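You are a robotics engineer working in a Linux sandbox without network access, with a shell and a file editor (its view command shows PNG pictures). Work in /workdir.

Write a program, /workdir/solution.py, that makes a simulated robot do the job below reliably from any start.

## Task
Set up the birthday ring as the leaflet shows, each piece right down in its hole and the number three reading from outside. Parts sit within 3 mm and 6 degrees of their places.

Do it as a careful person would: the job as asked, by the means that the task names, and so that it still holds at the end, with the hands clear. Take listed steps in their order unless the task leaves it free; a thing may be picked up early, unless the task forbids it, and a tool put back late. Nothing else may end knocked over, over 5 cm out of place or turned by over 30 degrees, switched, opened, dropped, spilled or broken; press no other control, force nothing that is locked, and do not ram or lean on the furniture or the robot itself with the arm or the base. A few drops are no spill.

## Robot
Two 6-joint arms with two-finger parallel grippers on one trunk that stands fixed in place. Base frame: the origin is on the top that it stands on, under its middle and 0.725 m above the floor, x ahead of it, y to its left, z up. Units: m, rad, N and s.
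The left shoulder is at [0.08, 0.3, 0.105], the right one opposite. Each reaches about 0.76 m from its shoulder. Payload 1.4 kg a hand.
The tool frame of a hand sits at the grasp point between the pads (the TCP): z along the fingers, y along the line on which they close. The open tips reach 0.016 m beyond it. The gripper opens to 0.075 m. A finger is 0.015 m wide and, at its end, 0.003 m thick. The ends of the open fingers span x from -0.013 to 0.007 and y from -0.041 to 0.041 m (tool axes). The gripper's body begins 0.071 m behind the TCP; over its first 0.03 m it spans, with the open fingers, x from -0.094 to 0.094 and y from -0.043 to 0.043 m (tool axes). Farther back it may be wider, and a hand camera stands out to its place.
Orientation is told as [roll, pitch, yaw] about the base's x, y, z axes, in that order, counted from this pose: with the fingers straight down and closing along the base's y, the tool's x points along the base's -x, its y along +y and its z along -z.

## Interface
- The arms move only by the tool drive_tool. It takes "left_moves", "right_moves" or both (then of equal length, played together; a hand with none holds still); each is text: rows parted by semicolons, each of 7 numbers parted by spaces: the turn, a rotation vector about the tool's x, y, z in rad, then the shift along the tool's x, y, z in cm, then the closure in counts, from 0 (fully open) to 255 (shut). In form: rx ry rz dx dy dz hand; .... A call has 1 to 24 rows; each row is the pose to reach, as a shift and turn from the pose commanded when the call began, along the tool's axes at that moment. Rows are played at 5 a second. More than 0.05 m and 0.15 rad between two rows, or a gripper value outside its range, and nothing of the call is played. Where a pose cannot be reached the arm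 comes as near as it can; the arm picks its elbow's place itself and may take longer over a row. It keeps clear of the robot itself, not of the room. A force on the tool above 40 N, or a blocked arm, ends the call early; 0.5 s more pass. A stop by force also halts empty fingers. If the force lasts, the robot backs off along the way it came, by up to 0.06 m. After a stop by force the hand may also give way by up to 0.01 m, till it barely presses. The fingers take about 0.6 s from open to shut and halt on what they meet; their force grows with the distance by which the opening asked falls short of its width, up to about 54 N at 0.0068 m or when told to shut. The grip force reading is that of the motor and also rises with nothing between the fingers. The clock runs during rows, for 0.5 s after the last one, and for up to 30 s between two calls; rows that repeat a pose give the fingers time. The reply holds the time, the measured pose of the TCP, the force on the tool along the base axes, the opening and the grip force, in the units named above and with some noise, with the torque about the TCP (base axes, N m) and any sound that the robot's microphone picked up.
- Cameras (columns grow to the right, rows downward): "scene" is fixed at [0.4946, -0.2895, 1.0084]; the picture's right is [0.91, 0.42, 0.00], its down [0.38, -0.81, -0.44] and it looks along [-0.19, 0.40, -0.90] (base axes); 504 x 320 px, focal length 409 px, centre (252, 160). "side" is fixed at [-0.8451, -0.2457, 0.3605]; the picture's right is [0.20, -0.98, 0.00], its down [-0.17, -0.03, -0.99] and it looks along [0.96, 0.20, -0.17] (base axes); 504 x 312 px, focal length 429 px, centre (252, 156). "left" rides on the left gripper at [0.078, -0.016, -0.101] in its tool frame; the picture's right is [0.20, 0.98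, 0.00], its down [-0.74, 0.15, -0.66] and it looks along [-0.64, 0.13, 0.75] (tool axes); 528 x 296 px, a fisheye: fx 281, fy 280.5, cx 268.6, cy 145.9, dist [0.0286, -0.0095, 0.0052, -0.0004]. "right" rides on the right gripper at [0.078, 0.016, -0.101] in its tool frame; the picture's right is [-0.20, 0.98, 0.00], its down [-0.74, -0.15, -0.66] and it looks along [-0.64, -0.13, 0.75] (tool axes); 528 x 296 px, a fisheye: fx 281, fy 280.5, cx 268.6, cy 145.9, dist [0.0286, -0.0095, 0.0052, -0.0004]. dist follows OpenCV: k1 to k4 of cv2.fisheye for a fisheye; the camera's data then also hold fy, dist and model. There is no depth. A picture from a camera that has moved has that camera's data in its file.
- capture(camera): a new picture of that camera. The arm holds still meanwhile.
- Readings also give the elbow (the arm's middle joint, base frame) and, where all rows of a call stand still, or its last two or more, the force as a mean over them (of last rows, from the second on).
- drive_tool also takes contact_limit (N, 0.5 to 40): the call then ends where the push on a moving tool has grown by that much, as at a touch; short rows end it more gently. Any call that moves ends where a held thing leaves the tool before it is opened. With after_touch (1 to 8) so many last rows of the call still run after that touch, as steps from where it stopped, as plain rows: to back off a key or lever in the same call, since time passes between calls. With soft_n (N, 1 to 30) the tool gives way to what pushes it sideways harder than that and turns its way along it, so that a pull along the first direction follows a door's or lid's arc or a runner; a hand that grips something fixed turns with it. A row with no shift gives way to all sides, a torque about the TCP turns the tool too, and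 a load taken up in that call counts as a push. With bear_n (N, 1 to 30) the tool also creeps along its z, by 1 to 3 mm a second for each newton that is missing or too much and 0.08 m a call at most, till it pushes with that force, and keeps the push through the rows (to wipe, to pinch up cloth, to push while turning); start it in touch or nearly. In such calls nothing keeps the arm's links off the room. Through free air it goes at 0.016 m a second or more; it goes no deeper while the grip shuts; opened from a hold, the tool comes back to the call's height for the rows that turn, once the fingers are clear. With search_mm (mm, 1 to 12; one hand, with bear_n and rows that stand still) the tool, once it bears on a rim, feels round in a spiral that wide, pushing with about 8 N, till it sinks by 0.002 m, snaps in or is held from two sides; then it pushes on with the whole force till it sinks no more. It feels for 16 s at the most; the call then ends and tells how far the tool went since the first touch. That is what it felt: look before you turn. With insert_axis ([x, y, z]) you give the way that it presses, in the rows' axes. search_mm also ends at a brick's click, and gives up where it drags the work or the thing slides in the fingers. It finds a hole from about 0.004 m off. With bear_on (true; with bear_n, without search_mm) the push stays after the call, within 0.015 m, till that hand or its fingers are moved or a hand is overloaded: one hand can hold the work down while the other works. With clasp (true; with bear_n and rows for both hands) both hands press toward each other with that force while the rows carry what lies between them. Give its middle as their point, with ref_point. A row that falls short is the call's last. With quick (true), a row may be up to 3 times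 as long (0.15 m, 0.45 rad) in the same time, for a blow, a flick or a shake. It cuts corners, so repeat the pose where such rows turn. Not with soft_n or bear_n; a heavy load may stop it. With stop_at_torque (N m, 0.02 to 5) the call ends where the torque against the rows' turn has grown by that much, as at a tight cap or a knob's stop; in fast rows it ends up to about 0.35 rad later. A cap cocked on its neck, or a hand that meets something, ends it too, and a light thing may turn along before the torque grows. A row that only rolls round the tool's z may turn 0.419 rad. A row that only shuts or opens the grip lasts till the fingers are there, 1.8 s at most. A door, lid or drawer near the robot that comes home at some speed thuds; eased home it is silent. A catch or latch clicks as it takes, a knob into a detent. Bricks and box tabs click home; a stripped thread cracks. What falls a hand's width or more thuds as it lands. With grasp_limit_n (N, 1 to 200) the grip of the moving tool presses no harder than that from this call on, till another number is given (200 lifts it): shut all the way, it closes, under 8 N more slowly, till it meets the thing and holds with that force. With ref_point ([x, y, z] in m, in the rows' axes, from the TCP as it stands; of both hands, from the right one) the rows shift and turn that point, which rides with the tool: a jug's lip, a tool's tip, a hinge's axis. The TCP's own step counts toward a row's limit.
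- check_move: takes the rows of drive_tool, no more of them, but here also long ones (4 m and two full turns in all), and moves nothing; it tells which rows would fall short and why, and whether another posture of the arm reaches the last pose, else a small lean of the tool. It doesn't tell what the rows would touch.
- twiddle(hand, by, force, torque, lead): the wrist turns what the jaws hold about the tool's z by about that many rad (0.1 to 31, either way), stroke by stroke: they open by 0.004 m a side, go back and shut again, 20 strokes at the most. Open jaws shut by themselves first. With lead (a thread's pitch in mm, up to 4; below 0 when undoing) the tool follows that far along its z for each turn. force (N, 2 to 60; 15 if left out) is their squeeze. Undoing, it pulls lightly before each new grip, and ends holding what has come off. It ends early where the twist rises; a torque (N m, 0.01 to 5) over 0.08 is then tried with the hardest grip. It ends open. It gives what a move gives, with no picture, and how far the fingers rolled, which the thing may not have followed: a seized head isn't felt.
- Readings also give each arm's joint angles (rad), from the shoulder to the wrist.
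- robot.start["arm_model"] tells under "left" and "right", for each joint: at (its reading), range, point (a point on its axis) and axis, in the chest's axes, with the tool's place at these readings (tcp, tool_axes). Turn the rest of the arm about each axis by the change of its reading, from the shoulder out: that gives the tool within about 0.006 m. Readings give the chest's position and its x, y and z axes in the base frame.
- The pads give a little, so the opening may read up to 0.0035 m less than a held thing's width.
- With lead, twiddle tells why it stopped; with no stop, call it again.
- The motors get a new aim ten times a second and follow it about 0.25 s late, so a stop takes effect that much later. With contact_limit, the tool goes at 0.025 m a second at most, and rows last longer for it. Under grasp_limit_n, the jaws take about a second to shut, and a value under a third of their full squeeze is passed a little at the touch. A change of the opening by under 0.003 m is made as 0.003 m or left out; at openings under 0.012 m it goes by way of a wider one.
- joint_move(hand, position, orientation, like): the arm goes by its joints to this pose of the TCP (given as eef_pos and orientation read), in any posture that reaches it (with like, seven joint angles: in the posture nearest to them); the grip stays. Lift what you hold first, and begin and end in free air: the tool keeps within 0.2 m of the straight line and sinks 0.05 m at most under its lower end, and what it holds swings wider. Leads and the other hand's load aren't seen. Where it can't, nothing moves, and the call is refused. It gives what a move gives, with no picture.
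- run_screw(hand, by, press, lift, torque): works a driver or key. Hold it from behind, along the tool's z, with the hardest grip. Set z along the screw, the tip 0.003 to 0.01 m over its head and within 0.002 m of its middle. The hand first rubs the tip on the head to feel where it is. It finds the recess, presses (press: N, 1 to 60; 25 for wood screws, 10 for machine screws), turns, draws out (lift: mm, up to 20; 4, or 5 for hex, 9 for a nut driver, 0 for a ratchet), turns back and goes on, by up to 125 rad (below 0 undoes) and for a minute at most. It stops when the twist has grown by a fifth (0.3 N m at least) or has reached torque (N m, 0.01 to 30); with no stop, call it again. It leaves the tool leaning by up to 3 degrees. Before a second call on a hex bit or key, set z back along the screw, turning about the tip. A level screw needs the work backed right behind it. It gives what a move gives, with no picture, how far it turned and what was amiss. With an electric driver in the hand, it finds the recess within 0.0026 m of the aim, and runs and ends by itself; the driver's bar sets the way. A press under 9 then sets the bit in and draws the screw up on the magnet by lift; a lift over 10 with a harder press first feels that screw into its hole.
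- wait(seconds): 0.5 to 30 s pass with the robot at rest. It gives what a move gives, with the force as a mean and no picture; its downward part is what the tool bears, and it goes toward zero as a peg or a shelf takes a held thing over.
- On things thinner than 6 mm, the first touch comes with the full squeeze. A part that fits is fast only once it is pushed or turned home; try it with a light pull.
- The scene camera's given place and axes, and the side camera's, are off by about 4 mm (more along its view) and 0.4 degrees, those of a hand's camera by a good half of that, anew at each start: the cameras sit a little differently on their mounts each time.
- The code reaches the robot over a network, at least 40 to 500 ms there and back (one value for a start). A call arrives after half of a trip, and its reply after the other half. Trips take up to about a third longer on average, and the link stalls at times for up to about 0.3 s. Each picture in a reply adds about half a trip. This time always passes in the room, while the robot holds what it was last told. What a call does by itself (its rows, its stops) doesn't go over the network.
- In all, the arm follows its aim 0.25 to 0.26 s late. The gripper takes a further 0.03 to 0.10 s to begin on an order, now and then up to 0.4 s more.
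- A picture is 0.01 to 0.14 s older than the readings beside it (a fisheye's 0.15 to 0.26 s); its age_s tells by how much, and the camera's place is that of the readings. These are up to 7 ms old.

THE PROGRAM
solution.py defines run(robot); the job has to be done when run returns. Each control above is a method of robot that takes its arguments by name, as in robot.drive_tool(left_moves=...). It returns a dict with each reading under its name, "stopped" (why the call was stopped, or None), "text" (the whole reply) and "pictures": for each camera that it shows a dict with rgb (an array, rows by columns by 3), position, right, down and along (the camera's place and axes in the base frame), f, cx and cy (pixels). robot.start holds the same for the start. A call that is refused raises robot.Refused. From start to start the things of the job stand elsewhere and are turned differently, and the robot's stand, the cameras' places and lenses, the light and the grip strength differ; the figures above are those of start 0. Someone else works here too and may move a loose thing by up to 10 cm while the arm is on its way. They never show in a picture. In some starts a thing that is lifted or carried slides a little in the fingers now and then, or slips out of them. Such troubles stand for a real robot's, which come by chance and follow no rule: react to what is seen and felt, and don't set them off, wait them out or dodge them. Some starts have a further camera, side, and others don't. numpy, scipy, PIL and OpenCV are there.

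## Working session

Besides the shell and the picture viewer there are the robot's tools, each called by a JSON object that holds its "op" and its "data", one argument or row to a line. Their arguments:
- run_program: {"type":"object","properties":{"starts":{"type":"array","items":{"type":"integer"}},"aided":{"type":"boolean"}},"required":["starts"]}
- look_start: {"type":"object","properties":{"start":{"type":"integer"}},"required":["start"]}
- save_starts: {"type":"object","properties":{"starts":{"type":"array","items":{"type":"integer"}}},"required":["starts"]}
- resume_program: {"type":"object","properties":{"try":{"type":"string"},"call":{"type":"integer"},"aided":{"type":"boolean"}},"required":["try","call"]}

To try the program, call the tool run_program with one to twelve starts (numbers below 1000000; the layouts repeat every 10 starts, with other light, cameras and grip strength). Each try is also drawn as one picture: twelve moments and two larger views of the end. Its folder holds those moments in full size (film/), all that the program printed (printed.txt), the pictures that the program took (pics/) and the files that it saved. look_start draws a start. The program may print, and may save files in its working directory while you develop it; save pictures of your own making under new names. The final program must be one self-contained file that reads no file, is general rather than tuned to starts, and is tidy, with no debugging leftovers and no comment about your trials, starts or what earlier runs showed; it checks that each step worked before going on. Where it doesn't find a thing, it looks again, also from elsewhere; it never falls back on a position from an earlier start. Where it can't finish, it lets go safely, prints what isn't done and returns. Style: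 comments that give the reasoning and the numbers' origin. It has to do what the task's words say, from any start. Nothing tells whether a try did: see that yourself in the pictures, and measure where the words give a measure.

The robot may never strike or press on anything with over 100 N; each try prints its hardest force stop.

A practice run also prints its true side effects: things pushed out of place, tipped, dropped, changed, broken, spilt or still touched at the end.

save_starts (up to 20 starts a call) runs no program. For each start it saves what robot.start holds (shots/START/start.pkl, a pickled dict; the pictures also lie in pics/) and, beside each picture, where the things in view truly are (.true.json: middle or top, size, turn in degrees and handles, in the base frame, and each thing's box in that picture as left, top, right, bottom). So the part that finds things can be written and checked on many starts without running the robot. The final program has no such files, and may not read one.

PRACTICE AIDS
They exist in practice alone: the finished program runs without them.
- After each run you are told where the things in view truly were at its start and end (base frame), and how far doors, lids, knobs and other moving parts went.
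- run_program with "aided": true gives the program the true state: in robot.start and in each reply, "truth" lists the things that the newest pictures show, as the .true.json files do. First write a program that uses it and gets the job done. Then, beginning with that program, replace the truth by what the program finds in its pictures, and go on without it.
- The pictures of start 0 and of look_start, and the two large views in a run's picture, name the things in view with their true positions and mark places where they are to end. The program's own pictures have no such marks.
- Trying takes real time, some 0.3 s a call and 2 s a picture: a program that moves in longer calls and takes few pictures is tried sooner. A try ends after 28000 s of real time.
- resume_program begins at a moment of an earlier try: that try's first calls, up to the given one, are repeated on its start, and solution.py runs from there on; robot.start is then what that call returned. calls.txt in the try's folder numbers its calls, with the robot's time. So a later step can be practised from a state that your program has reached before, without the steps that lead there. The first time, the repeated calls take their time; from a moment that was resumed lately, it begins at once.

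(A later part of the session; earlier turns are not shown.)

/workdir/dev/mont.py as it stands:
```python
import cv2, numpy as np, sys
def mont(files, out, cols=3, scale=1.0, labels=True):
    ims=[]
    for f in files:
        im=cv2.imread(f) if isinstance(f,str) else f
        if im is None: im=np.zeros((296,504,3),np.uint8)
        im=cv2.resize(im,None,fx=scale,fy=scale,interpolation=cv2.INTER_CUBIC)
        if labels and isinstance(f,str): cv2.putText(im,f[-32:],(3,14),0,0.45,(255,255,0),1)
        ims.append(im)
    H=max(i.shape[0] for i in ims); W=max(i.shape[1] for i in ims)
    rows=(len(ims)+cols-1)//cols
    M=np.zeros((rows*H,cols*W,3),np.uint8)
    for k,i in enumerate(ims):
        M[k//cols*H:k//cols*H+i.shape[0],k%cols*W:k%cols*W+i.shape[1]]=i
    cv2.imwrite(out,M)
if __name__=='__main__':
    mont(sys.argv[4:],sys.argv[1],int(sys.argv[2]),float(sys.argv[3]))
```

```bash
cd /workdir && cat src/40_arm.py src/45_plan.py dev/main.py dev/devlog.py dev/tools.py
```

```text
# ---------------------------------------------------------------- an arm

JOINTS = [0, 1, 3, 4, 5, 6]          # the third entry of the seven is a dummy
FULL_OPENING = 0.075
ROWS_PER_CALL = 24


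def closure_for(opening):
    return int(round(255 * (1 - min(opening, FULL_OPENING) / FULL_OPENING)))


class Chain:
    """Kinematics from robot.start["arm_model"]."""

    def __init__(self, model, chest):
        self.home = np.array(model["at"])[JOINTS]
        self.low, self.high = np.array(model["range"])[JOINTS].T
        self.points = np.array(model["point"])[JOINTS] + chest
        self.axes = unit(np.array(model["axis"])[JOINTS])
        self.tool = frame(np.array(model["tcp"]) + chest,
                          Rotation.from_matrix(np.array(model["tool_axes"]).T).as_matrix())

    def forward(self, angles):
        """The tool's pose, and a point on each joint with its axis."""
        moved, points, axes = np.eye(4), [], []
        for point, axis, turn in zip(self.points, self.axes, angles - self.home):
            points.append(apply(moved, point))
            axes.append(moved[:3, :3] @ axis)
            turned = rot(axis * turn)
            moved = moved @ frame(point - turned @ point, turned)
        return moved @ self.tool, np.array(points), np.array(axes)

    def solve(self, goal, angles=None, margin=0.0):
        """Joint angles for a tool pose, that far from their limits, or None."""
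        if angles is None:
            angles = self.home.copy()
            turn = bearing(goal[:3, 3] - self.points[0]) - bearing(self.points[5] - self.points[0])
            angles[0] += self.axes[0, 2] * wrap(turn)
        for _ in range(30):
            pose, points, axes = self.forward(angles)
            error = np.r_[goal[:3, 3] - pose[:3, 3],
                          0.3 * cv2.Rodrigues(goal[:3, :3] @ pose[:3, :3].T)[0].ravel()]
            if np.linalg.norm(error) < 2e-5:
                return angles
            slope = np.vstack([np.cross(axes, pose[:3, 3] - points).T, 0.3 * axes.T])
            step = np.linalg.solve(slope.T @ slope + 2e-5 * np.eye(6), slope.T @ error)
            step *= min(1.0, 0.5 / np.abs(step).max())
            angles = np.clip(angles + step, self.low + margin, self.high - margin)
        return None


class Arm:
    """Moves a hand by true poses. The readings are off by the joints' zeros and their sag; these
    are learnt from every sight of the ring, which lies level on the table."""

    # Expected sizes: six joint zeros (rad), sag of shoulder, elbow and wrist (rad per m of
    # overhang), and a shift (m) and turn (rad) of the hand for what these leave over.
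    ERROR_SIZES = np.r_[deg([0.5, 1, 1, 2, 2, 2.5]), [0.03] * 3, [0.002] * 3, [deg(0.3)] * 3]

    def __init__(self, robot, side):
        self.robot, self.side = robot, side
        self.reply = robot.start
        self.chain = Chain(robot.start["arm_model"][side], np.array(robot.start["chest position"]))
        self.base = self.chain.points[0] * [1, 1, 0]
        self.command = self.read_pose()
        self.closure, self.lead = 0, None
        self.errors = np.zeros(len(self.ERROR_SIZES))
        self.sights = []
        self.read_mount = self.mount = inv(self.command) @ View(robot.start["pictures"][side]).pose

    def reading(self, name):
        return np.array(self.reply[f"{self.side}_{name}"])

    def read_pose(self):
        axes = Rotation.from_euler("xyz", self.reading("orientation")).as_matrix() @ FINGERS_DOWN
        return frame(self.reading("eef_pos"), axes)

    def angles(self):
        return self.reading("joint angles")[JOINTS]

    def opening(self):
        return float(self.reading("gripper_width"))

    def correction(self, angles, errors=None):
        """From the tool's pose as read to its true pose, in the tool's axes."""
        errors = self.errors if errors is None else errors
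        pose, points, axes = self.chain.forward(angles)
        overhang = np.cross(points[5] - points[1:4], -UP) @ axes[1]
        true_angles = angles + errors[:6] + np.r_[0, errors[6:9] * overhang, 0, 0]
        return inv(pose) @ self.chain.forward(true_angles)[0] @ nudge(errors[9:])

    def find_mount(self, view):
        """The camera's true pose in the tool's axes, from where it sees the fingers."""
        tool, _, share = fit_shape(view, fingers(self.opening()), "dark", inv(self.read_mount),
                                   spread(*[0.002] * 3, *[deg(0.3)] * 3), ~rail_mask(view, self.read_mount))
        if share > 0.6:
            self.mount = inv(tool)

    def pose(self):
        return self.read_pose() @ self.correction(self.angles())

    def as_read(self, pose):
        """What the readings will show when the tool truly has this pose."""
        angles = self.chain.solve(pose, self.angles())
        return pose @ inv(self.correction(self.angles() if angles is None else angles))

    def learn(self, view, ring_in_camera, information, placing):
        """Add a sight of the ring and fit the errors anew. Sights with the same placing number
        saw the ring in the same place. Gives the ring's pose."""
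        # Play in the gears, which the motors don't see, is about 0.8 mm and 0.2 degrees.
        noise = np.linalg.inv(information + spread(*[0.1] * 6)) + np.diag(np.r_[[8e-4] * 3, [deg(0.2)] * 3] ** 2)
        weight = np.linalg.cholesky(np.linalg.inv(noise)).T
        self.sights.append((view.read_tool, view.angles, ring_in_camera, weight, placing))
        del self.sights[3:-21]          # the first ones are the most varied; the last ones fit best

        def seen(sight, errors):
            return sight[0] @ self.correction(sight[1], errors) @ self.mount @ sight[2]

        count = len(self.errors)
        places = {}
        for sight in self.sights:
            ring = seen(sight, self.errors)
            places[sight[4]] = np.r_[ring[:2, 3], bearing(ring[:, 0])]
        order = list(places)

        def misses(values):
            parts = [values[:count] / self.ERROR_SIZES]
            for sight in self.sights:
                x, y, yaw = values[count + 3 * order.index(sight[4]):][:3]
                parts.append(sight[3] @ gap(upright([x, y, 0], yaw), seen(sight, values[:count])))
            return np.concatenate(parts)

        values = np.concatenate([self.errors] + list(places.values()))
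        miss = misses(values)
        slope = np.array([misses(values + 1e-5 * e) - miss for e in np.eye(len(values))]).T / 1e-5
        for _ in range(3):
            values = values - np.linalg.lstsq(slope, miss, rcond=None)[0]
            miss = misses(values)
        self.errors = values[:count]
        view.pose = view.read_tool @ self.correction(view.angles) @ self.mount
        x, y, yaw = values[count + 3 * order.index(placing):][:3]
        return upright([x, y, 0], yaw)

    def look(self):
        view = View(self.robot.capture(camera=self.side)["pictures"][self.side])
        if self.mount is self.read_mount:
            self.find_mount(view)
        view.read_tool, view.angles = view.pose @ inv(self.read_mount), self.angles()
        view.pose = view.read_tool @ self.correction(view.angles) @ self.mount
        view.free = ~hand_mask(view, self.mount, self.opening())
        return view

    def play(self, commands, closure=None, **options):
        """Send poses (as read) to the drive. Gives the reason if it was stopped."""
        self.closure = self.closure if closure is None else closure
        for first in range(0, len(commands), ROWS_PER_CALL):
            part = commands[first:first + ROWS_PER_CALL]
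            steps = [gap(self.command, pose) for pose in part]
            rows = "; ".join("%.5f %.5f %.5f %.4f %.4f %.4f %d" % (*s[3:], *100 * s[:3], self.closure)
                             for s in steps)
            self.reply = self.robot.drive_tool(**{self.side + "_moves": rows}, **options)
            self.command = part[-1]
            if self.reply["stopped"]:
                self.command = self.read_pose()
                return self.reply["stopped"]
        return None

    def line(self, start, end, speed):
        """Rows along a straight line, at a share of the greatest speed allowed."""
        step = gap(start, end)
        rows = max(np.linalg.norm(step[:3]) / 0.048, np.linalg.norm(step[3:]) / 0.14) / speed
        rows = max(1, int(np.ceil(rows)))
        return [start @ nudge(step * k / rows) for k in range(1, rows + 1)]

    def move(self, *poses, speed=0.8, rest=1, closure=None, **options):
        commands = [self.command]
        for pose in poses:
            commands += self.line(commands[-1], self.as_read(pose), speed)
        return self.play(commands[1:] + commands[-1:] * rest, closure, **options)

    def take_lead(self):
        """Note how far the command is ahead of the tool, which weight and friction hold back."""
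        read = self.read_pose()
        self.lead = self.command[:3, 3] - read[:3, 3], frame([0, 0, 0], read[:3, :3].T @ self.command[:3, :3])

    def trace(self, poses, **options):
        """One row for each true pose, with the lead last noted."""
        return self.play([shifted(self.as_read(pose) @ self.lead[1], self.lead[0]) for pose in poses], **options)

    def follow(self, goal, speed=0.1, **options):
        """Go on from where the tool truly is."""
        self.take_lead()
        return self.trace(self.line(self.pose(), goal, speed) + [goal], **options)

    def grip(self, opening, **options):
        return self.play([self.command] * 3, closure_for(opening), **options)

    def radial(self, position):
        return bearing(position[:3] - self.base)

    def distance(self, position):
        return np.linalg.norm((position[:3] - self.base)[:2])

    def reaches(self, pose):
        """With 1 cm to spare for what the camera will find, and 5 degrees in every joint."""
        spare = 0.01 * (heading(self.radial(pose[:3, 3])) + UP)
        return all(self.chain.solve(at, margin=deg(5)) is not None for at in (pose, shifted(pose, spare)))

    def within_reach(self, pose):
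        """The pose with the fingers swung outward as little as will do: that adds to the reach."""
        axis = np.cross(heading(self.radial(pose[:3, 3])), UP)
        for swing in deg(np.r_[0:61:5]):
            swung = frame(pose[:3, 3], rot(swing * axis) @ pose[:3, :3])
            if self.reaches(swung):
                return swung
        return pose

    def route(self, goal, height):
        """Poses that lead up, round the arm's foot at this height, and down to the goal."""
        ends = []
        for pose in (self.pose(), goal):
            top = self.within_reach(shifted(pose, max(0.0, height - pose[2, 3]) * UP))
            angle = self.radial(top[:3, 3])
            ends.append((angle, upright(-rot(-angle * UP) @ self.base, -angle) @ top))
        (first_angle, first), (last_angle, last) = ends
        # The wrist can't roll through the far side, so the hand's own turn goes by way of radial.
        first_yaw, last_yaw = forward(first), forward(last)
        first_axes, last_axes = rot(-first_yaw * UP) @ first[:3, :3], rot(-last_yaw * UP) @ last[:3, :3]
        count = 1 + int(max(abs(last_angle - first_angle), abs(last_yaw - first_yaw)) / deg(12))
        poses = []
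        for share in np.linspace(0, 1, count + 1):
            axes = (rot((first_yaw + share * (last_yaw - first_yaw)) * UP) @ first_axes
                    @ rot(share * rotvec(first_axes.T @ last_axes)))
            local = frame(first[:3, 3] + share * (last[:3, 3] - first[:3, 3]), axes)
            poses.append(self.within_reach(upright(self.base, first_angle + share * (last_angle - first_angle)) @ local))
        return poses + [goal]

    def skin(self, opening):
        """Points all over the hand (tool axes): fingers, body and camera."""
        body = box((-94, 40), (-45, 45), (-71, -130))
        camera = apply(self.mount, box((-18, 18), (-18, 18), (-32, 2)))
        return np.vstack([skin(fingers(opening).parts), skin([body, camera], 0.01)])


# ---------------------------------------------------------------- choosing how to reach

FINGERTIP = np.array([0.0, 0.0, 0.016])
# The robot's mast stands on the base frame's origin; each arm has a foot of its own.
MAST = skin([turned((52, 0), (52, 50), (38, 90)), turned((22, 90), (22, 400))], 0.01)
ARM_FOOT = skin([turned((55, 0), (55, 300))], 0.01)
TURNS = deg(np.r_[-110:111:10])          # of the hand from radial; the wrist rolls 118 degrees each way
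LEAN = deg(13)


def grasp(kind, tilt):
    """The tool in the frame of an upright piece, forward along its x. The fingers pinch with
    their last few millimetres, and their back edges just pass the axis, so the camera sees it."""
    hand = hand_pose([0, 0, 0], 0, tilt)
    return shifted(hand, kind.tip * UP - apply(hand, FINGERTIP) + [0.002 + 0.005 * np.tan(tilt), 0, 0])


def crowding(arm, hand, poses, target, obstacles):
    """A cost that grows as the hand at these poses, or its camera's line of sight to the target,
    comes near other things; zero with 15 mm to spare."""
    points = np.vstack([apply(pose, hand) for pose in poses])
    eye = (poses[0] @ arm.mount)[:3, 3]
    sight = target + np.linspace(0.1, 1, 25)[:, None] * (eye - target)
    near_hand, near_sight = (min(0.015, obstacles.query(at, distance_upper_bound=0.015)[0].min())
                             for at in (points, sight))
    return ((0.015 - near_hand) / 0.003) ** 3 + ((0.015 - near_sight) / 0.005) ** 2


def best(arm, options):
    """Of (cost, poses, choice), the cheapest that the arm reaches: (cost, choice), or None."""
    for cost, poses, choice in sorted(options, key=lambda option: option[0]):
        if all(arm.reaches(pose) for pose in poses):
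            return cost, choice
    return None


def awkward(arm, pose):
    """A mild liking for a hand that points along its arm."""
    return (wrap(forward(pose) - arm.radial(pose[:3, 3])) / deg(50)) ** 2


def viewpoint(arm, hand, place, obstacles, turn=0.0, tilt=deg(15)):
    """A pose, as like the wished one as may be, from which the hand camera sees a place on the
    table clear of the fingers: 27 degrees off the tool's axis, where their tips lie at 34."""
    options = []
    for turned_by, tilted, height in product(TURNS[1::2], deg([0, 5, 15, 25, 35]), (0.15, 0.18)):
        yaw = arm.radial(place) + turned_by
        pose = hand_pose(height * UP, yaw, tilted)
        eye = (pose @ arm.mount)[:3, 3]
        pose = shifted(pose, (place - eye) * [1, 1, 0] - eye[2] * np.tan(tilted + deg(27)) * heading(yaw))
        cost = ((turned_by - turn) / deg(30)) ** 2 + ((tilted - tilt) / deg(12)) ** 2 + 10 * height
        near = min(0.035, obstacles.query(apply(pose, hand), distance_upper_bound=0.035)[0].min())
        options.append((cost + ((0.035 - near) / 0.006) ** 3, [pose], pose))
    found = best(arm, [option for option in options if option[0] < 40])
    return None if found is None else found[1]


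def plan_pick(arm, kind, piece, tilt, obstacles, yaws, twist=0.0):
    """(cost, the hand's yaw) for taking hold of an upright piece, and twisting it if need be."""
    hand, options = arm.skin(kind.opening), []
    place = piece[:3, 3]
    for yaw in yaws:
        poses = [upright(place + rise * UP, yaw + turn) @ grasp(kind, tilt)
                 for rise, turn in ((0, 0), (0.025, 0), (0, twist), (0.035, 0))]
        cost = crowding(arm, hand, poses[:3], place + 0.015 * UP, obstacles)
        options.append((cost + awkward(arm, poses[0]), poses, yaw))
    return best(arm, options)


def leaning(mouth, spin, offset, angle=0.0):
    """A piece's pose with its foot at an offset from a mouth, leaning so that the foot's high
    side is toward the mouth's x, and spun about its own axis."""
    return mouth @ frame(offset, rot([0, -angle, 0]) @ rot(spin * UP))


def plan_place(arm, kind, held, hole, obstacles):
    """(cost, (the mouth's turn from the hole's frame, the piece's spin)) for a held piece. It leans
    toward the camera or away from it. The three is to face out of the ring; where the wrist can't
    roll so far, it goes in askew and is turned with a new grip."""
    hand, options = arm.skin(kind.width + 0.02), []
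    place = hole[:3, 3]
    ahead = forward(inv(held))
    if kind.is_round:
        facings = [(arm.radial(place) + turn - ahead - bearing(hole[:, 0]), 0) for turn in TURNS]
    else:
        facings = [(np.pi / 2 + deg(askew), 2 * abs(askew)) for askew in (0, 25, -25, 45, -45, 65, -65)]
    for (facing, cost), side in product(facings, (0, np.pi)):
        turn, spin = facing + ahead + side, -ahead - side
        poses = [leaning(hole @ upright([0, 0, 0], turn), spin, height * UP, angle) @ inv(held)
                 for height, angle in ((0, LEAN), (-kind.depth, 0), (0.025, LEAN))]
        cost += crowding(arm, hand, poses[:2], place, obstacles) + awkward(arm, poses[1])
        options.append((cost, poses, (turn, spin)))
    return best(arm, options)

NOW=[None]
def note(*things):
    print('%5.0f'%(NOW[0].log[-1][2].get('time',0) if NOW[0] else 0),*[round(float(t),4) if isinstance(t,(float,np.floating)) else t for t in things])
class DevJob(Job):
    notes=[]
    def look(self):
        v=Job.look(self); import inspect; T=self.table
        self.notes.append(dict(tag=inspect.stack()[1].function,call=len(self.robot.log)-1,pose=v.pose,mount=self.arm.mount,opening=self.arm.opening(),held=self.held,kind=self.kind and self.kind.name,ring=T.ring,leaflet=T.leaflet,done=[(k.name,h) for k,h in T.done],loose=[(k.name,p) for k,p in T.loose],side=self.arm.side))
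        print('      pic',len(self.notes)-1,self.notes[-1]['tag'],'call',len(self.robot.log)-1)
        return v
def run(robot):
    np.set_printoptions(precision=1,suppress=True,linewidth=190)
    S=NOW[0]=Spy(robot); J=JOB(S)
    try: J.work()
    except Trouble as t: print('TROUBLE',t)
    finally:
        S.save(); pickle.dump(J.notes,open('notes.pkl','wb'))
JOB=DevJob

# ---- development only
import pickle, os, time
class Spy:
    def __init__(s,robot):
        s.r=robot; s.start=robot.start; s.Refused=robot.Refused; s.log=[('start',{},robot.start)]; s.truth=robot.start.get('truth')
    def __getattr__(s,name):
        f=getattr(s.r,name)
        def call(**kw):
            rep=f(**kw); s.log.append((name,kw,rep))
            if rep.get('truth'): s.truth=rep['truth']
            return rep
        return call
    def save(s): pickle.dump(s.log,open('log.pkl','wb'))
    def things(s,n): return [t for t in s.truth if n in t['name']]
import pickle, cv2, numpy as np, sys, glob
sys.path.insert(0,'/workdir/dev')
from mont import mont
for _f in sorted(glob.glob('/workdir/src/*.py')): exec(compile(open(_f).read(),_f,'exec'))
np.set_printoptions(precision=2,suppress=True,linewidth=170)
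def bgr(p): return p['rgb'][...,::-1].copy()
def load(run,f='notes'): return pickle.load(open(f'/workdir/runs/{run}/{f}.pkl','rb'))
def big(view,k=3): return cv2.resize(view.rgb[...,::-1],None,fx=k,fy=k,interpolation=cv2.INTER_CUBIC)
def dots(im,uv,k=3,col=(255,255,0),r=0):
    for u in np.asarray(uv).reshape(-1,2):
        if np.all(np.abs(u)<3000): cv2.circle(im,tuple(np.round((u+.5)*k-.5).astype(int).tolist()),r,col,-1)
def text(im,t,y=16): cv2.putText(im,str(t),(4,y),0,.55,(255,255,0),2)
def plot(series,title='',W=330,H=260,xl=None,yl=None,lines=False):
    im=np.full((H,W,3),255,np.uint8); X=np.concatenate([s[0] for s in series]); Y=np.concatenate([s[1] for s in series])
    xl=xl or (X.min(),X.max()+1e-9); yl=yl or (Y.min(),Y.max()+1e-9)
    P=lambda x,y:(int(30+(x-xl[0])/(xl[1]-xl[0])*(W-36)),int(H-18-(y-yl[0])/(yl[1]-yl[0])*(H-38)))
    def ticks(a,b):
        st=10**np.floor(np.log10((b-a)/2)); st*= 5 if (b-a)/st>12 else 2 if (b-a)/st>6 else 1; return np.arange(np.ceil(a/st),b/st)*st
    for t in ticks(*xl): cv2.line(im,P(t,yl[0]),P(t,yl[1]),(120,)*3 if t==0 else (220,)*3); cv2.putText(im,f'{t:g}',(P(t,0)[0]-6,H-4),0,.35,0)
    for t in ticks(*yl): cv2.line(im,P(xl[0],t),P(xl[1],t),(120,)*3 if t==0 else (220,)*3); cv2.putText(im,f'{t:g}',(0,P(0,t)[1]+3),0,.35,0)
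    for s,c in zip(series,[(200,0,0),(0,0,220),(0,150,0),(200,0,200),(0,160,200),(0,0,0)]):
        for k,(x,y) in enumerate(zip(*s)):
            cv2.circle(im,P(x,y),2,c,-1)
            if lines and k: cv2.line(im,P(x,y),P(s[0][k-1],s[1][k-1]),c)
    cv2.putText(im,title,(34,13),0,.45,0); return im
KINDS={k.name:k for k,_ in STEPS}
class Replay:
    def __init__(s,run):
        s.log=load(run,'log'); s.notes=load(run)
    def view(s,i):
        n=s.notes[i]; v=View(s.log[n['call']][2]['pictures'][n['side']]); v.pose=n['pose']; v.past_fingers=v.free=~hand_mask(v,n['mount'],n['opening'])
        if n['held'] is not None: v.free=v.free&~KINDS[n['kind']].shape.mask(v,inv(n['mount'])@n['held'],3)
        return v
    def job(s,i):
        class R: start=s.log[0][2]
        n=s.notes[i]; J=Job(R); J.arm=J.arms[n['side']=='right']; J.arm.mount=n['mount']; J.table.ring=n['ring']; J.table.leaflet=n.get('leaflet'); J.table.done=[(KINDS[k],h) for k,h in n['done']]
        J.table.loose=[(KINDS[k],p) for k,p in n['loose']]; J.held=n['held']; J.kind=KINDS.get(n['kind']); J.arm.reply=s.log[n['call']-1][2] if 'left_eef_pos' in s.log[n['call']-1][2] else J.arm.reply
        return J
    def show(s,idx,out='v/a.png',cols=3,k=1):
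        ims=[]
        for i in idx:
            v=s.view(i); im=big(v,k); text(im,f"{i} {s.notes[i]['tag']}"); ims.append(im)
        mont(ims,out,cols)
def note(*a): print(*a)
```

```bash
cd /workdir && cat src/10_base.py src/20_ring.py src/25_shapes.py
```

```text
from itertools import product

import cv2
import numpy as np
from scipy.spatial import ConvexHull, cKDTree
from scipy.spatial.transform import Rotation

UP = np.array([0.0, 0.0, 1.0])
deg = np.radians


class Trouble(Exception):
    """A step did not work; the text says what was seen or felt."""


# ---------------------------------------------------------------- geometry

def rot(vector):
    return cv2.Rodrigues(np.asarray(vector, float))[0]


def rotvec(matrix):
    return Rotation.from_matrix(matrix).as_rotvec()


def unit(v):
    return v / np.maximum(np.linalg.norm(v, axis=-1, keepdims=True), 1e-12)


def wrap(angle, period=2 * np.pi):
    return (angle + period / 2) % period - period / 2


def heading(angle):
    return np.array([np.cos(angle), np.sin(angle), 0.0])


def bearing(v):
    return np.arctan2(v[1], v[0])


def frame(position, axes=np.eye(3)):
    pose = np.eye(4)
    pose[:3, :3], pose[:3, 3] = axes, position
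    return pose


def inv(pose):
    return frame(-pose[:3, :3].T @ pose[:3, 3], pose[:3, :3].T)


def apply(pose, points):
    return points @ pose[:3, :3].T + pose[:3, 3]


def each(poses, points):
    """The points at each of many poses."""
    return points @ poses[:, :3, :3].transpose(0, 2, 1) + poses[:, None, :3, 3]


def nudge(step):
    """A small motion from its six numbers: the shift, then the turn."""
    return frame(step[:3], rot(step[3:]))


def gap(start, end):
    """The six numbers that lead from one pose to another, in the first one's axes."""
    between = inv(start) @ end
    return np.r_[between[:3, 3], rotvec(between[:3, :3])]


def shifted(pose, by):
    return frame(by) @ pose


def upright(position, yaw=0.0):
    return frame(position, rot(yaw * UP))


def lean(pose):
    """The angle between a pose's z and the vertical."""
    return np.arccos(np.clip(pose[2, 2], -1, 1))


FINGERS_DOWN = np.diag([-1.0, 1.0, -1.0])


def hand_pose(position, yaw, tilt):
    """Fingers down and swung forward by tilt; forward is yaw, the camera is behind."""
    return frame(position, rot(yaw * UP) @ rot([0, -tilt, 0]) @ FINGERS_DOWN)


def forward(hand):
    """The yaw of a hand's pose."""
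    return bearing(np.cross(hand[:3, 1], UP))


# ---------------------------------------------------------------- pictures

class View:
    """One picture with its lens and the best known pose of its camera."""

    def __init__(self, picture):
        self.lens = picture
        axes = np.array([picture["right"], picture["down"], picture["along"]]).T
        self.pose = frame(picture["position"], Rotation.from_matrix(axes).as_matrix())
        self.rgb = np.ascontiguousarray(picture["rgb"])
        self.height, self.width = self.rgb.shape[:2]
        # A lens blurs light, not grey values: edges keep their place only in linear light.
        self.light = cv2.GaussianBlur((self.rgb / np.float32(255)) ** 2.2, (0, 0), 0.6)
        self.tints = tint_maps(self.rgb)
        self.free = np.ones((self.height, self.width), bool)     # not hidden by the hand
        self.fisheye = picture.get("model") == "fisheye"
        self.focal = np.array([picture["f"], picture.get("fy", picture["f"])])
        self.centre = np.array([picture["cx"], picture["cy"]]) - 0.5

    def bend(self, angle):
        k, square = self.lens["dist"], angle * angle
        return angle * (1 + square * (k[0] + square * (k[1] + square * (k[2] + square * k[3]))))

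    def pixel(self, local):
        """Pixels of points given in the camera's own axes."""
        if self.fisheye:
            radius = np.maximum(np.hypot(local[..., 0], local[..., 1]), 1e-9)
            scale = self.bend(np.minimum(np.arctan2(radius, local[..., 2]), 1.6)) / radius
        else:
            scale = 1 / np.maximum(local[..., 2], 1e-3)
        return local[..., :2] * scale[..., None] * self.focal + self.centre

    def project(self, points):
        return self.pixel(apply(inv(self.pose), points))

    def on_level(self, pixels, height):
        """Where the rays through these pixels meet a level plane."""
        flat = (np.asarray(pixels, float) - self.centre) / self.focal
        if self.fisheye:
            radius = np.maximum(np.linalg.norm(flat, axis=-1, keepdims=True), 1e-9)
            angle = radius.copy()
            for _ in range(4):
                angle += radius - self.bend(angle)
            ray = np.concatenate([flat / radius * np.sin(angle), np.cos(angle)], -1)
        else:
            ray = np.concatenate([flat, np.ones_like(flat[..., :1])], -1)
        ray = ray @ self.pose[:3, :3].T
        eye = self.pose[:3, 3]
        return eye + ray * (height - eye[2]) / np.minimum(ray[..., 2:], -1e-3)

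    def shows(self, pixels, free=None):
        column, row = np.round(pixels[..., 0]).astype(int), np.round(pixels[..., 1]).astype(int)
        inside = (column > 1) & (column < self.width - 2) & (row > 1) & (row < self.height - 2)
        free = self.free if free is None else free
        return inside & free[row.clip(0, self.height - 1), column.clip(0, self.width - 1)]


def sample(image, pixels):
    """Bilinear values of a picture at a two-dimensional array of pixels."""
    return cv2.remap(image, pixels.astype(np.float32), None, cv2.INTER_LINEAR,
                     borderMode=cv2.BORDER_REPLICATE)


def hull_mask(view, pixel_sets, grow=0):
    """The pixels that the convex hulls of these point sets cover."""
    mask = np.zeros((view.height, view.width), np.uint8)
    for pixels in pixel_sets:
        hull = cv2.convexHull(np.round(pixels.clip(-2000, 2000) * 16).astype(np.int32))
        cv2.fillConvexPoly(mask, hull, 1, shift=4)
    if grow:
        mask = cv2.dilate(mask, cv2.getStructuringElement(cv2.MORPH_ELLIPSE, (2 * grow + 1,) * 2))
    return mask > 0


def profiles(view, pixels, normals, reach):
    """Colours across an outline, at half-pixel steps from inside to outside."""
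    steps = np.arange(-reach - 1.5, reach + 1.51, 0.5)
    line = pixels[:, None] + steps[None, :, None] * normals[:, None]
    along = np.c_[-normals[:, 1], normals[:, 0]][:, None] * 0.7
    return steps, sum(sample(view.light, line + k * along) for k in (-1, 0, 1)) / 3


def peak(steps, strength, rank=None):
    """Place (to a fraction of a step) and height of each row's best local maximum."""
    middle = strength[:, 1:-1]
    is_peak = (middle >= strength[:, :-2]) & (middle >= strength[:, 2:])
    rank = middle if rank is None else rank[:, 1:-1]
    best = np.argmax(np.where(is_peak, rank, -np.inf), axis=1)
    rows = np.arange(len(best))
    a, b, c = (strength[rows, best + k] for k in range(3))
    fraction = np.clip(0.5 * (a - c) / np.minimum(a - 2 * b + c, -1e-9), -1, 1)
    return steps[best + 1] + 0.5 * fraction, np.where(is_peak[rows, best], b, 0.0)


# Edge errors run along an outline together, so an edge point counts as this uncertain (px),
# about three times its own scatter.
EDGE_NOISE = 0.6


def fit_to_edges(view, pose, points, edges, normals, prior, stiffness, tolerance):
    """Move a body's pose (camera axes) till its outline points lie on the edges found.

    The prior pose pulls with the given 6 x 6 information. Gives the pose, what the edges
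    alone tell about it (information) and the remaining distances in pixels.
    """
    def distances(at):
        return np.sum((view.pixel(apply(at, points)) - edges) * normals, axis=1)

    information = np.zeros((6, 6))
    for _ in range(4):
        miss = distances(pose)
        slope = np.array([distances(pose @ nudge(1e-5 * e)) - miss for e in np.eye(6)]).T / 1e-5
        weight = 1 / (1 + (miss / tolerance) ** 2) / max(EDGE_NOISE, tolerance) ** 2
        information = slope.T @ (slope * weight[:, None])
        pull = slope.T @ (weight * miss) + stiffness @ gap(prior, pose)
        pose = pose @ nudge(-np.linalg.solve(information + stiffness, pull))
    return pose, information, distances(pose)


def spread(*sigmas):
    """Information matrix of independent uncertainties."""
    return np.diag(1 / np.array(sigmas, float) ** 2)


def about(point, information):
    """The same information, where it was meant for shifts of this point and turns about it."""
    lever = np.eye(6)
    lever[:3, 3:] = -np.cross(np.eye(3), point)
    return lever.T @ information @ lever


# ---------------------------------------------------------------- the ring
# Measured from close pictures (m). The ring's frame lies on the table under its middle,
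# with hole 0 on its x axis and the numbers running anticlockwise.

RING_OUTER, RING_INNER, RING_TOP, RING_BEVEL = 0.112, 0.058, 0.019, 0.003
HOLE_CIRCLE, HOLE_RADIUS = 0.085, 0.0085


def hole_frame(number):
    """A hole's mouth in the ring's frame; its x points out of the ring."""
    angle = number * np.pi / 3
    return upright(HOLE_CIRCLE * heading(angle) + RING_TOP * UP, angle)


def circle(count):
    angle = np.arange(count) * 2 * np.pi / count
    return np.c_[np.cos(angle), np.sin(angle), np.zeros(count)]


def ring_outline(eye, holes):
    """Edge points of the top face as seen from eye, their normals out of the wood, and
    which of them belong to holes."""
    outer, inner, small = circle(180), circle(120), circle(24)
    rim = RING_OUTER * outer + RING_TOP * UP
    # The 45 degree bevel shows its lower edge, unless the view over it is flatter than that.
    steep = np.sum((rim - eye) * outer, axis=1) < eye[2] - RING_TOP
    rim -= RING_BEVEL * np.where(steep[:, None], UP, outer)
    points = [rim, RING_INNER * inner + RING_TOP * UP]
    points += [hole_frame(n)[:3, 3] + HOLE_RADIUS * small for n in holes]
    normals = np.vstack([outer, -inner] + [-small] * len(holes))
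    return np.vstack(points), normals, np.arange(len(normals)) >= len(outer) + len(inner)


def image_normals(view, pose, points, normals):
    """Pixels of points on level edges, and the edges' normals in the picture."""
    pixels = view.pixel(apply(pose, points))
    along = unit(view.pixel(apply(pose, points + 1e-4 * np.cross(normals, UP))) - pixels)
    across = np.c_[-along[:, 1], along[:, 0]]
    outward = view.pixel(apply(pose, points + 1e-4 * normals)) - pixels
    return pixels, across * np.sign(np.sum(outward * across, axis=1))[:, None]


def fit_ring(view, guess, holes, free, reaches=(8, 5, 3, 2, 2)):
    """The ring's pose in the camera's axes, its information, and the share of the outline
    in view that lies on edges."""
    pose = guess
    for reach in reaches:
        points, normals, in_hole = ring_outline(inv(pose)[:3, 3], holes)
        pixels, across = image_normals(view, pose, points, normals)
        seen = view.shows(pixels, free)
        if seen.sum() < 40:
            return guess, np.zeros((6, 6)), 0.0
        points, pixels, across, in_hole = points[seen], pixels[seen], across[seen], in_hole[seen]
        steps, colours = profiles(view, pixels, across, reach)
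        change = (colours[:, 4:] - colours[:, :-4]) / (colours.mean(axis=1, keepdims=True) + 0.05)
        # Holes are darker than the wood. The rims may be as bright as the table, but are redder.
        darker, redder = -change.mean(axis=2), change[..., 2] - change[..., 0]
        offset, strength = peak(steps[2:-2], np.where(in_hole[:, None], darker, np.hypot(darker, 2 * redder)))
        edges = pixels + offset[:, None] * across
        found = (strength > 0.12) & view.shows(edges, free)
        pose, information, miss = fit_to_edges(
            view, pose, points[found], edges[found], across[found],
            guess, spread(*[0.02] * 3, *[0.06] * 3), max(0.3, reach / 5))
    return pose, information, np.sum(np.abs(miss) < 0.8) / len(points)


# ---------------------------------------------------------------- the pieces
# Shapes measured from close pictures (mm). A piece's frame has its origin in the middle of its
# foot and z along its axis. Each is a union of convex parts.

def turned(*profile):
    """A convex part from (radius, height) pairs."""
    return np.vstack([radius * circle(40) + height * UP for radius, height in profile]) / 1000


def bent_rod(middle, bend, first, last, radius):
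    """Convex stretches of a round rod bent in the x-z plane, between two angles (degrees)."""
    section, rims = circle(20) * radius, []
    for angle in deg(np.linspace(first, last, 11)):
        outward = np.array([np.cos(angle), 0, np.sin(angle)])
        rims.append([middle[0], 0, middle[1]] + (bend + section[:, :1]) * outward + section[:, 1:2] * [0, 1, 0])
    return [np.vstack(pair) / 1000 for pair in zip(rims, rims[1:])]


def box(*limits):
    return np.array(list(product(*limits))) / 1000


def skin(parts, spacing=0.006):
    """Points all over the surfaces of convex parts."""
    found = []
    for part in parts:
        faces = ConvexHull(part).equations
        axes = [np.arange(low, high + spacing, spacing) for low, high in zip(part.min(axis=0), part.max(axis=0))]
        lattice = np.stack(np.meshgrid(*axes), axis=-1).reshape(-1, 3)
        outside = lattice @ faces[:, :3].T + faces[:, 3]
        nearest, outside = outside.argmax(axis=1), outside.max(axis=1)
        found.append((lattice - outside[:, None] * faces[nearest, :3])[np.abs(outside) < 0.6 * spacing])
    return np.vstack(found)


class Shape:
    """coloured: the parts in the piece's own colour; plain: the others; mouth: the rim of a dark
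    opening; floor: the height below which it is hidden in a hole."""

    def __init__(self, coloured, plain=(), mouth=None, floor=-1.0):
        self.parts = list(coloured) + list(plain)
        self.coloured = len(coloured)
        self.mouth, self.floor = mouth, floor
        core = np.vstack([part.mean(axis=0) + share * (part - part.mean(axis=0))
                          for part in coloured for share in (0.85, 0.7, 0.35)])
        core = core[core[:, 2] > floor]
        self.core = core[np.linspace(0, len(core) - 1, 47).astype(int)]
        self.height = max(part[:, 2].max() for part in self.parts)
        self.radius = max(np.hypot(*part[:, :2].T).max() for part in self.parts)

    def sunk(self, depth):
        return Shape(self.parts[:self.coloured], self.parts[self.coloured:], self.mouth, depth)

    def mask(self, view, pose, grow=0, coloured_only=False):
        parts = self.parts[:self.coloured] if coloured_only else self.parts
        return hull_mask(view, [view.pixel(apply(pose, part)) for part in parts], grow)

    def outline(self, view, pose, spacing=1.5):
        """Points of the silhouette (piece's axes), their pixels, outward normals in the picture
        and the part of each; -1 marks the rim of the dark mouth."""
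        parts = list(self.parts)
        if self.mouth is not None and inv(pose)[2, 3] > self.height + 0.03:
            parts.append(self.mouth)
        hulls, found = [], []
        for index, part in enumerate(parts):
            local = apply(pose, part)
            flat = (local[:, :2] / np.maximum(local[:, 2:], 0.01) * view.focal[0]).astype(np.float32)
            loop = cv2.convexHull(flat, returnPoints=False).ravel()
            loop = np.r_[loop, loop[0]]
            sides = np.diff(flat[loop], axis=0)
            run = np.r_[0, np.cumsum(np.linalg.norm(sides, axis=1))]
            at = np.arange(0.3, run[-1], spacing)
            side = np.searchsorted(run, at) - 1
            share = ((at - run[side]) / (run[side + 1] - run[side]))[:, None]
            first, second = part[loop[side]], part[loop[side + 1]]
            found.append((first + share * (second - first), unit(second - first),
                          flat[loop[side]] + share * sides[side], np.full(len(at), index)))
            outward = unit(np.c_[sides[:, 1], -sides[:, 0]])
            hulls.append((outward, np.sum(outward * flat[loop[:-1]], axis=1)))
        points, along, flat, owner = (np.concatenate(x) for x in zip(*found))
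        keep = points[:, 2] > self.floor
        for index, (outward, limit) in enumerate(hulls[:len(self.parts)]):
            keep &= (owner == index) | (owner == len(self.parts)) | ((flat @ outward.T - limit).max(axis=1) > 0.02)
        points, along, owner = points[keep], along[keep], owner[keep]
        pixels = view.pixel(apply(pose, points))
        along = unit(view.pixel(apply(pose, points + 1e-4 * along)) - pixels)
        return points, pixels, np.c_[along[:, 1], -along[:, 0]], np.where(owner == len(self.parts), -1, owner)


PEG = turned((8.2, 0), (8.2, 18))
HOLDER = Shape([turned((8.2, 0), (8.2, 15.7)), turned((16.1, 15.7), (16.1, 17.6)), turned((8.55, 17.6), (8.55, 28.6))],
               mouth=turned((6.35, 28.6)))
CANDLE = Shape([turned((6.2, 0), (6.2, 84.4), (2.4, 92))])
TREE = Shape([turned((17.9, 17.6), (17.9, 27), (10.5, 34.7)), turned((14.4, 34.7), (14.4, 43.9), (6.7, 51.7)),
              turned((10.45, 51.7), (10.45, 60.8), (2.6, 68.6))], [PEG])
TOADSTOOL = Shape([turned((17.9, 42), (17.9, 50.2), (14.5, 57.1), (7.9, 61.8), (1, 63.1))],
                  [PEG, turned((9.2, 18.4), (7.5, 42))])
# The three reads the right way from its -y side.
THREE = Shape(bent_rod((0, 33.6), 13, -160, 100, 5.1) + bent_rod((0, 57.7), 11.1, -100, 157, 5.1), [PEG])
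```

```bash
cd /workdir && cat src/26_kinds.py src/27_fit.py src/28_find.py src/30_hand.py; cat dev/build.sh; ls runs | tail -20
```

```text
TRAY_FLOOR = 0.005          # the pieces' feet stand this high in the trays
HOLE_DEPTH, CUP_DEPTH = 0.014, 0.018


class Kind:
    """A sort of piece and how it is taken: tip is the fingertips' height above its foot, width
    what the grip then reads, opening that of the approach, and racked how deep its rack hides it."""

    def __init__(self, name, shape, colour, tip, width, opening, racked=0.0135):
        self.name, self.shape, self.colour = name, shape, colour
        self.tip, self.width, self.opening = tip, width, opening
        self.is_candle, self.is_round = shape is CANDLE, shape is not THREE
        self.depth = CUP_DEPTH if self.is_candle else HOLE_DEPTH
        self.waiting, self.seated = shape.sunk(racked), shape.sunk(self.depth + 0.0015)
        # Glare takes the colour off most of a brass holder; the others match half and more.
        self.least_match = 0.2 if shape is HOLDER else 0.5
        self.skin = skin(shape.parts)
        self.foot_radius = 0.0062 if self.is_candle else 0.0082


HOLDERS = Kind("candle holder", HOLDER, "yellow", 0.0215, 0.0152, 0.045, racked=-1)
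FIR = Kind("fir tree", TREE, "green", 0.033, 0.0274, 0.055)
MUSHROOM = Kind("toadstool", TOADSTOOL, "red", 0.038, 0.034, 0.055)
NUMBER = Kind("number three", THREE, "purple", 0.036, 0.0096, 0.04)
RED, YELLOW, BLUE = (Kind(colour + " candle", CANDLE, colour, 0.032, 0.011, 0.04, racked=0.015)
                     for colour in ("red", "yellow", "blue"))

# The leaflet's steps in their order, each with its hole. Hole 0 is the front one.
STEPS = [(HOLDERS, 1), (HOLDERS, 3), (HOLDERS, 5), (FIR, 2), (MUSHROOM, 4), (NUMBER, 0),
         (RED, 1), (YELLOW, 3), (BLUE, 5)]


def tint_maps(rgb):
    """How much each pixel looks like each of the pieces' colours, from 0 to 1. The offsets lie
    just above what the pale wood reaches; yellow stands for brass too."""
    smooth = cv2.GaussianBlur(rgb.astype(np.float32), (0, 0), 0.6)
    top = smooth.max(axis=2)
    r, g, b = np.moveaxis(smooth, 2, 0) / (top + 12)
    maps = {"red": (r - np.maximum(g, b) - 0.3) / 0.3,
            "green": (g - np.maximum(r, b)) / 0.2,
            "blue": np.minimum(b - r, 3 * (g - r) + 0.1) / 0.4,
            "purple": (np.minimum(r, b) - g) / 0.2,
            "yellow": (np.minimum(r, g) - b - 0.25) / 0.35,
            "dark": (150 - top) / 80}
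    return {name: value.clip(0, 1) for name, value in maps.items()}


def colour_cover(view, shape, colour, poses, free):
    """For each of many poses (camera axes), how much of the shape lies on its colour.
    What the hand hides counts as neither good nor bad."""
    pixels = view.pixel(each(poses, shape.core))
    tint = np.pad(np.where(free, view.tints[colour], np.float32(0.25))[1:-1, 1:-1], 1)
    return sample(tint, pixels).mean(axis=1)


def grid(pose, *ranges):
    """Poses round a given one, shifted along the first two or three axes of the frame it is in."""
    steps = np.stack(np.meshgrid(*ranges), axis=-1).reshape(-1, len(ranges))
    poses = np.repeat(pose[None], len(steps), axis=0)
    poses[:, :len(ranges), 3] += steps
    return poses


def span(reach, step):
    count = int(round(reach / step))
    return step * np.arange(-count, count + 1)


def edge_strength(colours, tint, part, shape, lag):
    """How sharply the colour changes along lines that cross an outline outward, and how much
    that looks like the shape's own edge: there its colour ends. A mouth is dark inside."""
    change = (colours[:, lag:] - colours[:, :-lag]) / (colours[:, lag:] + colours[:, :-lag] + 0.1) * 2
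    strength = np.where(part[:, None] < 0, change.mean(axis=2), np.sqrt(np.mean(change ** 2, axis=2)))
    fading = (tint[:, :-lag] - tint[:, lag:]) * (part[:, None] < shape.coloured)
    return strength, strength.clip(0, 0.7) * (0.25 + np.where(part[:, None] < 0, 0.5, fading).clip(-0.2))


def slide_outline(view, shape, colour, pose, free, reach):
    """Outline points, and where they lie after the shift in the picture that suits best."""
    points, pixels, normals, part = shape.outline(view, pose, spacing=2.5)
    shifts = np.stack(np.meshgrid(span(reach, 1), span(reach, 1)), axis=-1).reshape(-1, 2)
    moved = pixels[:, None] + shifts
    sides = np.concatenate([moved - 1.3 * normals[:, None], moved + 1.3 * normals[:, None]], axis=1)
    _, rank = edge_strength(sample(view.light, sides), sample(view.tints[colour], sides), part, shape, len(shifts))
    score = np.where(view.shows(moved, free), rank, 0.1).mean(axis=0)
    return points, moved[:, np.argmax(score * (1 - 0.2 * np.sum(shifts ** 2, axis=1) / reach ** 2))], normals


def shape_edges(view, shape, colour, pose, free, reach):
    """Outline points in view, the edges found across them, their normals and whether each
    edge is clear."""
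    points, pixels, normals, part = shape.outline(view, pose)
    seen = view.shows(pixels, free)
    if seen.sum() < 8:
        return points[:0], pixels[:0], normals[:0], seen[:0]
    points, pixels, normals, part = points[seen], pixels[seen], normals[seen], part[seen]
    steps, colours = profiles(view, pixels, normals, reach)
    tint = sample(view.tints[colour], pixels[:, None] + steps[None, :, None] * normals[:, None])
    _, rank = edge_strength(colours, tint, part, shape, 4)
    # The place of an edge is that of the steepest change in light itself.
    change = (colours[:, 4:] - colours[:, :-4]) / (colours.mean(axis=1, keepdims=True) + 0.05)
    strength = np.where(part[:, None] < 0, change.mean(axis=2), np.sqrt(np.mean(change ** 2, axis=2)))
    offset, height = peak(steps[2:-2], strength, rank / (1 + (steps[2:-2] / reach) ** 2))
    edges = pixels + offset[:, None] * normals
    return points, edges, normals, (height > 0.12) & view.shows(edges, free)


def fit_shape(view, shape, colour, guess, stiffness, free, start=None, reaches=(4, 2.5, 2, 1.5), slide=10):
    """A shape's pose in the camera's axes, its information, and the share of the outline in
    view that lies on edges."""
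    pose = guess if start is None else start
    if slide:
        pose = fit_to_edges(view, pose, *slide_outline(view, shape, colour, pose, free, slide), guess, stiffness, 4)[0]
    for reach in reaches:
        points, edges, normals, found = shape_edges(view, shape, colour, pose, free, reach)
        if found.sum() < 8:
            return guess, np.zeros((6, 6)), 0.0
        pose, information, miss = fit_to_edges(view, pose, points[found], edges[found], normals[found],
                                               guess, stiffness, max(0.35, reach / 4))
    return pose, information, np.sum(np.abs(miss) < 0.8) / len(points)


# ---------------------------------------------------------------- finding things in a picture

def ring_centres(view, around, reach, count=3):
    """Places near a point where the picture shows two circles of the ring's radii, best first."""
    step = 0.002
    x, y = np.meshgrid(*[span(reach + RING_OUTER, step)] * 2)
    places = np.dstack([x + around[0], y + around[1], np.full_like(x, RING_TOP)])
    pixels = view.project(places)
    level = cv2.GaussianBlur(np.log(sample(view.light, pixels) + 0.02), (0, 0), 0.7)
    # A squared slope keeps an edge's direction but not its sign: the ring is brighter than the
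    # table here and darker there. Straight grain cancels out round a circle.
    edge = ((cv2.Sobel(level, -1, 1, 0) + 1j * cv2.Sobel(level, -1, 0, 1)) ** 2).sum(axis=2)
    edge *= view.shows(pixels) / (np.abs(edge) + 1.0)
    x, y = np.meshgrid(*[span(RING_OUTER + 3 * step, step)] * 2)
    score = 1.0
    for radius in (RING_INNER, RING_OUTER - RING_BEVEL / 2):
        band = np.exp(-0.5 * ((np.hypot(x, y) - radius) / step) ** 2)
        kernel = band * np.exp(2j * np.arctan2(y, x)) / band.sum()
        score = score * (cv2.filter2D(edge.real, -1, kernel.real, borderType=cv2.BORDER_CONSTANT)
                         + cv2.filter2D(edge.imag, -1, kernel.imag, borderType=cv2.BORDER_CONSTANT)).clip(0)
    peaks = np.argwhere((score == cv2.dilate(score, np.ones((15, 15)))) & (score > 0.004))
    peaks = peaks[np.argsort(-score[tuple(peaks.T)])[:count]]
    return [places[row, column] * [1, 1, 0] for row, column in peaks]


def ring_turn(view, ring, empty, seated):
    """The ring turned about its middle, as little as will do, till the empty holes lie on dark
    spots and the seated pieces on their colours; and how well they do, from 0 to 1."""
    angles = span(np.pi, deg(1))
    turns = np.array([upright([0, 0, 0], angle) for angle in angles])
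    poses = inv(view.pose) @ ring @ turns
    scores = [colour_cover(view, kind.seated, kind.colour, poses @ seat, view.free) for kind, seat in seated]
    spots = np.vstack([0.5 * HOLE_RADIUS * circle(12), 1.6 * HOLE_RADIUS * circle(12)])
    for number in empty:
        pixels = view.pixel(each(poses @ hole_frame(number), spots))
        light = sample(view.light, pixels).mean(axis=2)
        darker = 1 - light[:, :12].mean(axis=1) / (np.median(light[:, 12:], axis=1) + 0.02)
        scores.append(np.where(view.shows(pixels[:, :12]).all(axis=1), (darker / 0.7).clip(0, 1), 0.25))
    score = np.mean(scores, axis=0) - 0.1 * np.abs(angles)
    return ring @ turns[np.argmax(score)], score.max()


def match(view, shape, colour, pose):
    """How well a shape at this pose (camera axes) and a patch of its colour cover each other,
    from 0 to 1. Colour just outside the outline counts against it, as in a bigger thing."""
    mask = shape.mask(view, pose, coloured_only=True)
    area = mask.sum()
    if area < 12 or view.shows(view.pixel(apply(pose, shape.core))).mean() < 0.6:
        return 0.0
    left, top, width, height = cv2.boundingRect(mask.astype(np.uint8))
    margin = 2 + 0.4 * np.sqrt(area)
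    window = np.s_[max(0, int(top - margin)):int(top + height + margin) + 1,
                   max(0, int(left - margin)):int(left + width + margin) + 1]
    inside, free = mask[window], view.free[window]
    near = cv2.distanceTransform((~inside).astype(np.uint8), cv2.DIST_L2, 3) < margin
    tint = (2 * view.tints[colour][window] - 0.3).clip(0, 1) * free
    return tint[inside].sum() / ((inside & free).sum() + tint[near & ~inside].sum())


def patches(view, colour):
    """Middles and sizes (pixels) of the patches of a colour. Gaps from highlights are closed."""
    mask = ((view.tints[colour] > 0.4) & view.free).astype(np.uint8)
    mask = cv2.morphologyEx(mask, cv2.MORPH_CLOSE, np.ones((3, 3), np.uint8))
    _, _, stats, middles = cv2.connectedComponentsWithStats(mask)
    return [(middle, area) for middle, area in zip(middles[1:], stats[1:, cv2.CC_STAT_AREA]) if area >= 10]


def laid_over(view, shape, pose, middle):
    """A pose moved over the table till the shape's colour is centred on this pixel."""
    centre = apply(pose, shape.core).mean(axis=0)
    pose = shifted(pose, view.on_level(middle, centre[2]) - centre)
    rows, columns = np.nonzero(shape.mask(view, inv(view.pose) @ pose, coloured_only=True) & view.free)
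    if len(rows):
        spots = view.on_level([middle, [columns.mean(), rows.mean()]], centre[2])
        pose = shifted(pose, spots[0] - spots[1])
    return pose


def sightings(view, kind, rests, wanted):
    """(match, pose) for each patch that could be a piece of this kind in one of these resting
    poses, at a place for which wanted(place) holds. The best comes first."""
    found, to_camera = [], inv(view.pose)
    for middle, area in patches(view, kind.colour):
        place = view.on_level(middle, 0.03)
        # Every piece shows about 8 square centimetres of its colour; glare may leave little of it.
        size = 8e-4 * (view.focal[0] / np.linalg.norm(place - view.pose[:3, 3])) ** 2
        if not wanted(place) or not 0.1 * size < area < 4 * size:
            continue
        tried = []
        for shape, rest in rests:
            pose = laid_over(view, shape, rest, middle)
            tried.append((match(view, shape, kind.colour, to_camera @ pose), pose))
        found.append(max(tried, key=lambda entry: entry[0]))
    return sorted(found, key=lambda entry: -entry[0])


# The leaflet is a board 0.42 m wide that leans back; it faces its -y, with its foot on its x axis.
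LEAFLET_WIDTH, LEAFLET_SLOPE = 0.42, np.array([0.0, 0.16, 0.265])


def on_leaflet(across, up):
    return np.array([a * LEAFLET_WIDTH * heading(0) + u * LEAFLET_SLOPE for a, u in product(across, up)])


def find_leaflet(view, ring):
    """The pose of the big white board that faces the ring, or None."""
    inside = on_leaflet(np.linspace(-0.47, 0.47, 9), np.linspace(0.03, 0.97, 7))
    outside = np.vstack([on_leaflet(np.linspace(-0.5, 0.5, 12), [-0.06]), on_leaflet([-0.55, 0.55], np.r_[0:1:6j])])
    # Under any colour cast, paper is far less saturated than the table round the ring.
    top = view.light.max(axis=2)
    saturation = np.log((top + 0.01) / (view.light.min(axis=2) + 0.01))
    round_ring = view.project(ring[:3, 3] + 0.14 * circle(60))[None]
    white = (4 - 5 * saturation / np.median(sample(saturation, round_ring))).clip(0, 1)
    white *= top > 0.5 * np.median(sample(top, round_ring))
    # The print is closed over; what lies beyond the picture may or may not be white.
    white = cv2.morphologyEx(white, cv2.MORPH_CLOSE, np.ones((7, 7), np.uint8))
    white = np.pad(white[1:-1, 1:-1], 1, constant_values=0.3)
    best_score, best_pose = 0.4, None
    for yaw in deg(np.r_[0:360:5]):
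        poses = inv(view.pose) @ upright(ring[:3, 3], yaw) @ grid(np.eye(4), span(0.25, 0.015), 0.3 + span(0.15, 0.01))
        score = sum(sign * sample(white, view.pixel(each(poses, points))).mean(axis=1)
                    for sign, points in ((1, inside), (-0.7, outside)))
        if score.max() > best_score:
            best_score, best_pose = score.max(), view.pose @ poses[np.argmax(score)]
    return best_pose


# ---------------------------------------------------------------- the hand's own shape

# Sections of a finger, measured from the hand cameras' pictures (mm, tool axes): z, front and
# back x, and inner and outer face from half the opening.
FINGER = [(16, -7.3, 5, 0.3, 3.3), (-11, -31, 5, 1, 8), (-58.5, -76, 5, 5.2, 28)]


def fingers(opening):
    parts = []
    for side in (1, -1):
        sections = [np.array([[x, side * (500 * opening + y), z] for x in (front, back) for y in (inner, outer)])
                    for z, front, back, inner, outer in FINGER]
        parts += [np.vstack(pair) / 1000 for pair in zip(sections, sections[1:])]
    return Shape(parts)


def rail_mask(view, mount):
    """What the fingers' rail hides along the picture's lower edge."""
    rail = np.array([[x, y, z] for x in (-0.09, 0.0) for y in span(0.075, 0.015) for z in (-0.056, -0.1)])
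    return hull_mask(view, [view.pixel(apply(inv(mount), rail))])


def hand_mask(view, mount, opening):
    return fingers(opening).mask(view, inv(mount), grow=3) | rail_mask(view, mount)
cd /workdir; cat src/*.py dev/devlog.py dev/main.py "$@" > solution.py; python3 -c "import solution" && python3 -m pyflakes solution.py 2>/dev/null | grep -v "imported but unused" | head
004_start1
004_start2
004_start4
005_start1
006_start1
007_start1
008_start1
008_start2
008_start3
008_start5
009_start1
009_start2
010_start1
010_start2
011_start1
011_start4
012_start0
012_start1
012_start2
012_start4
```

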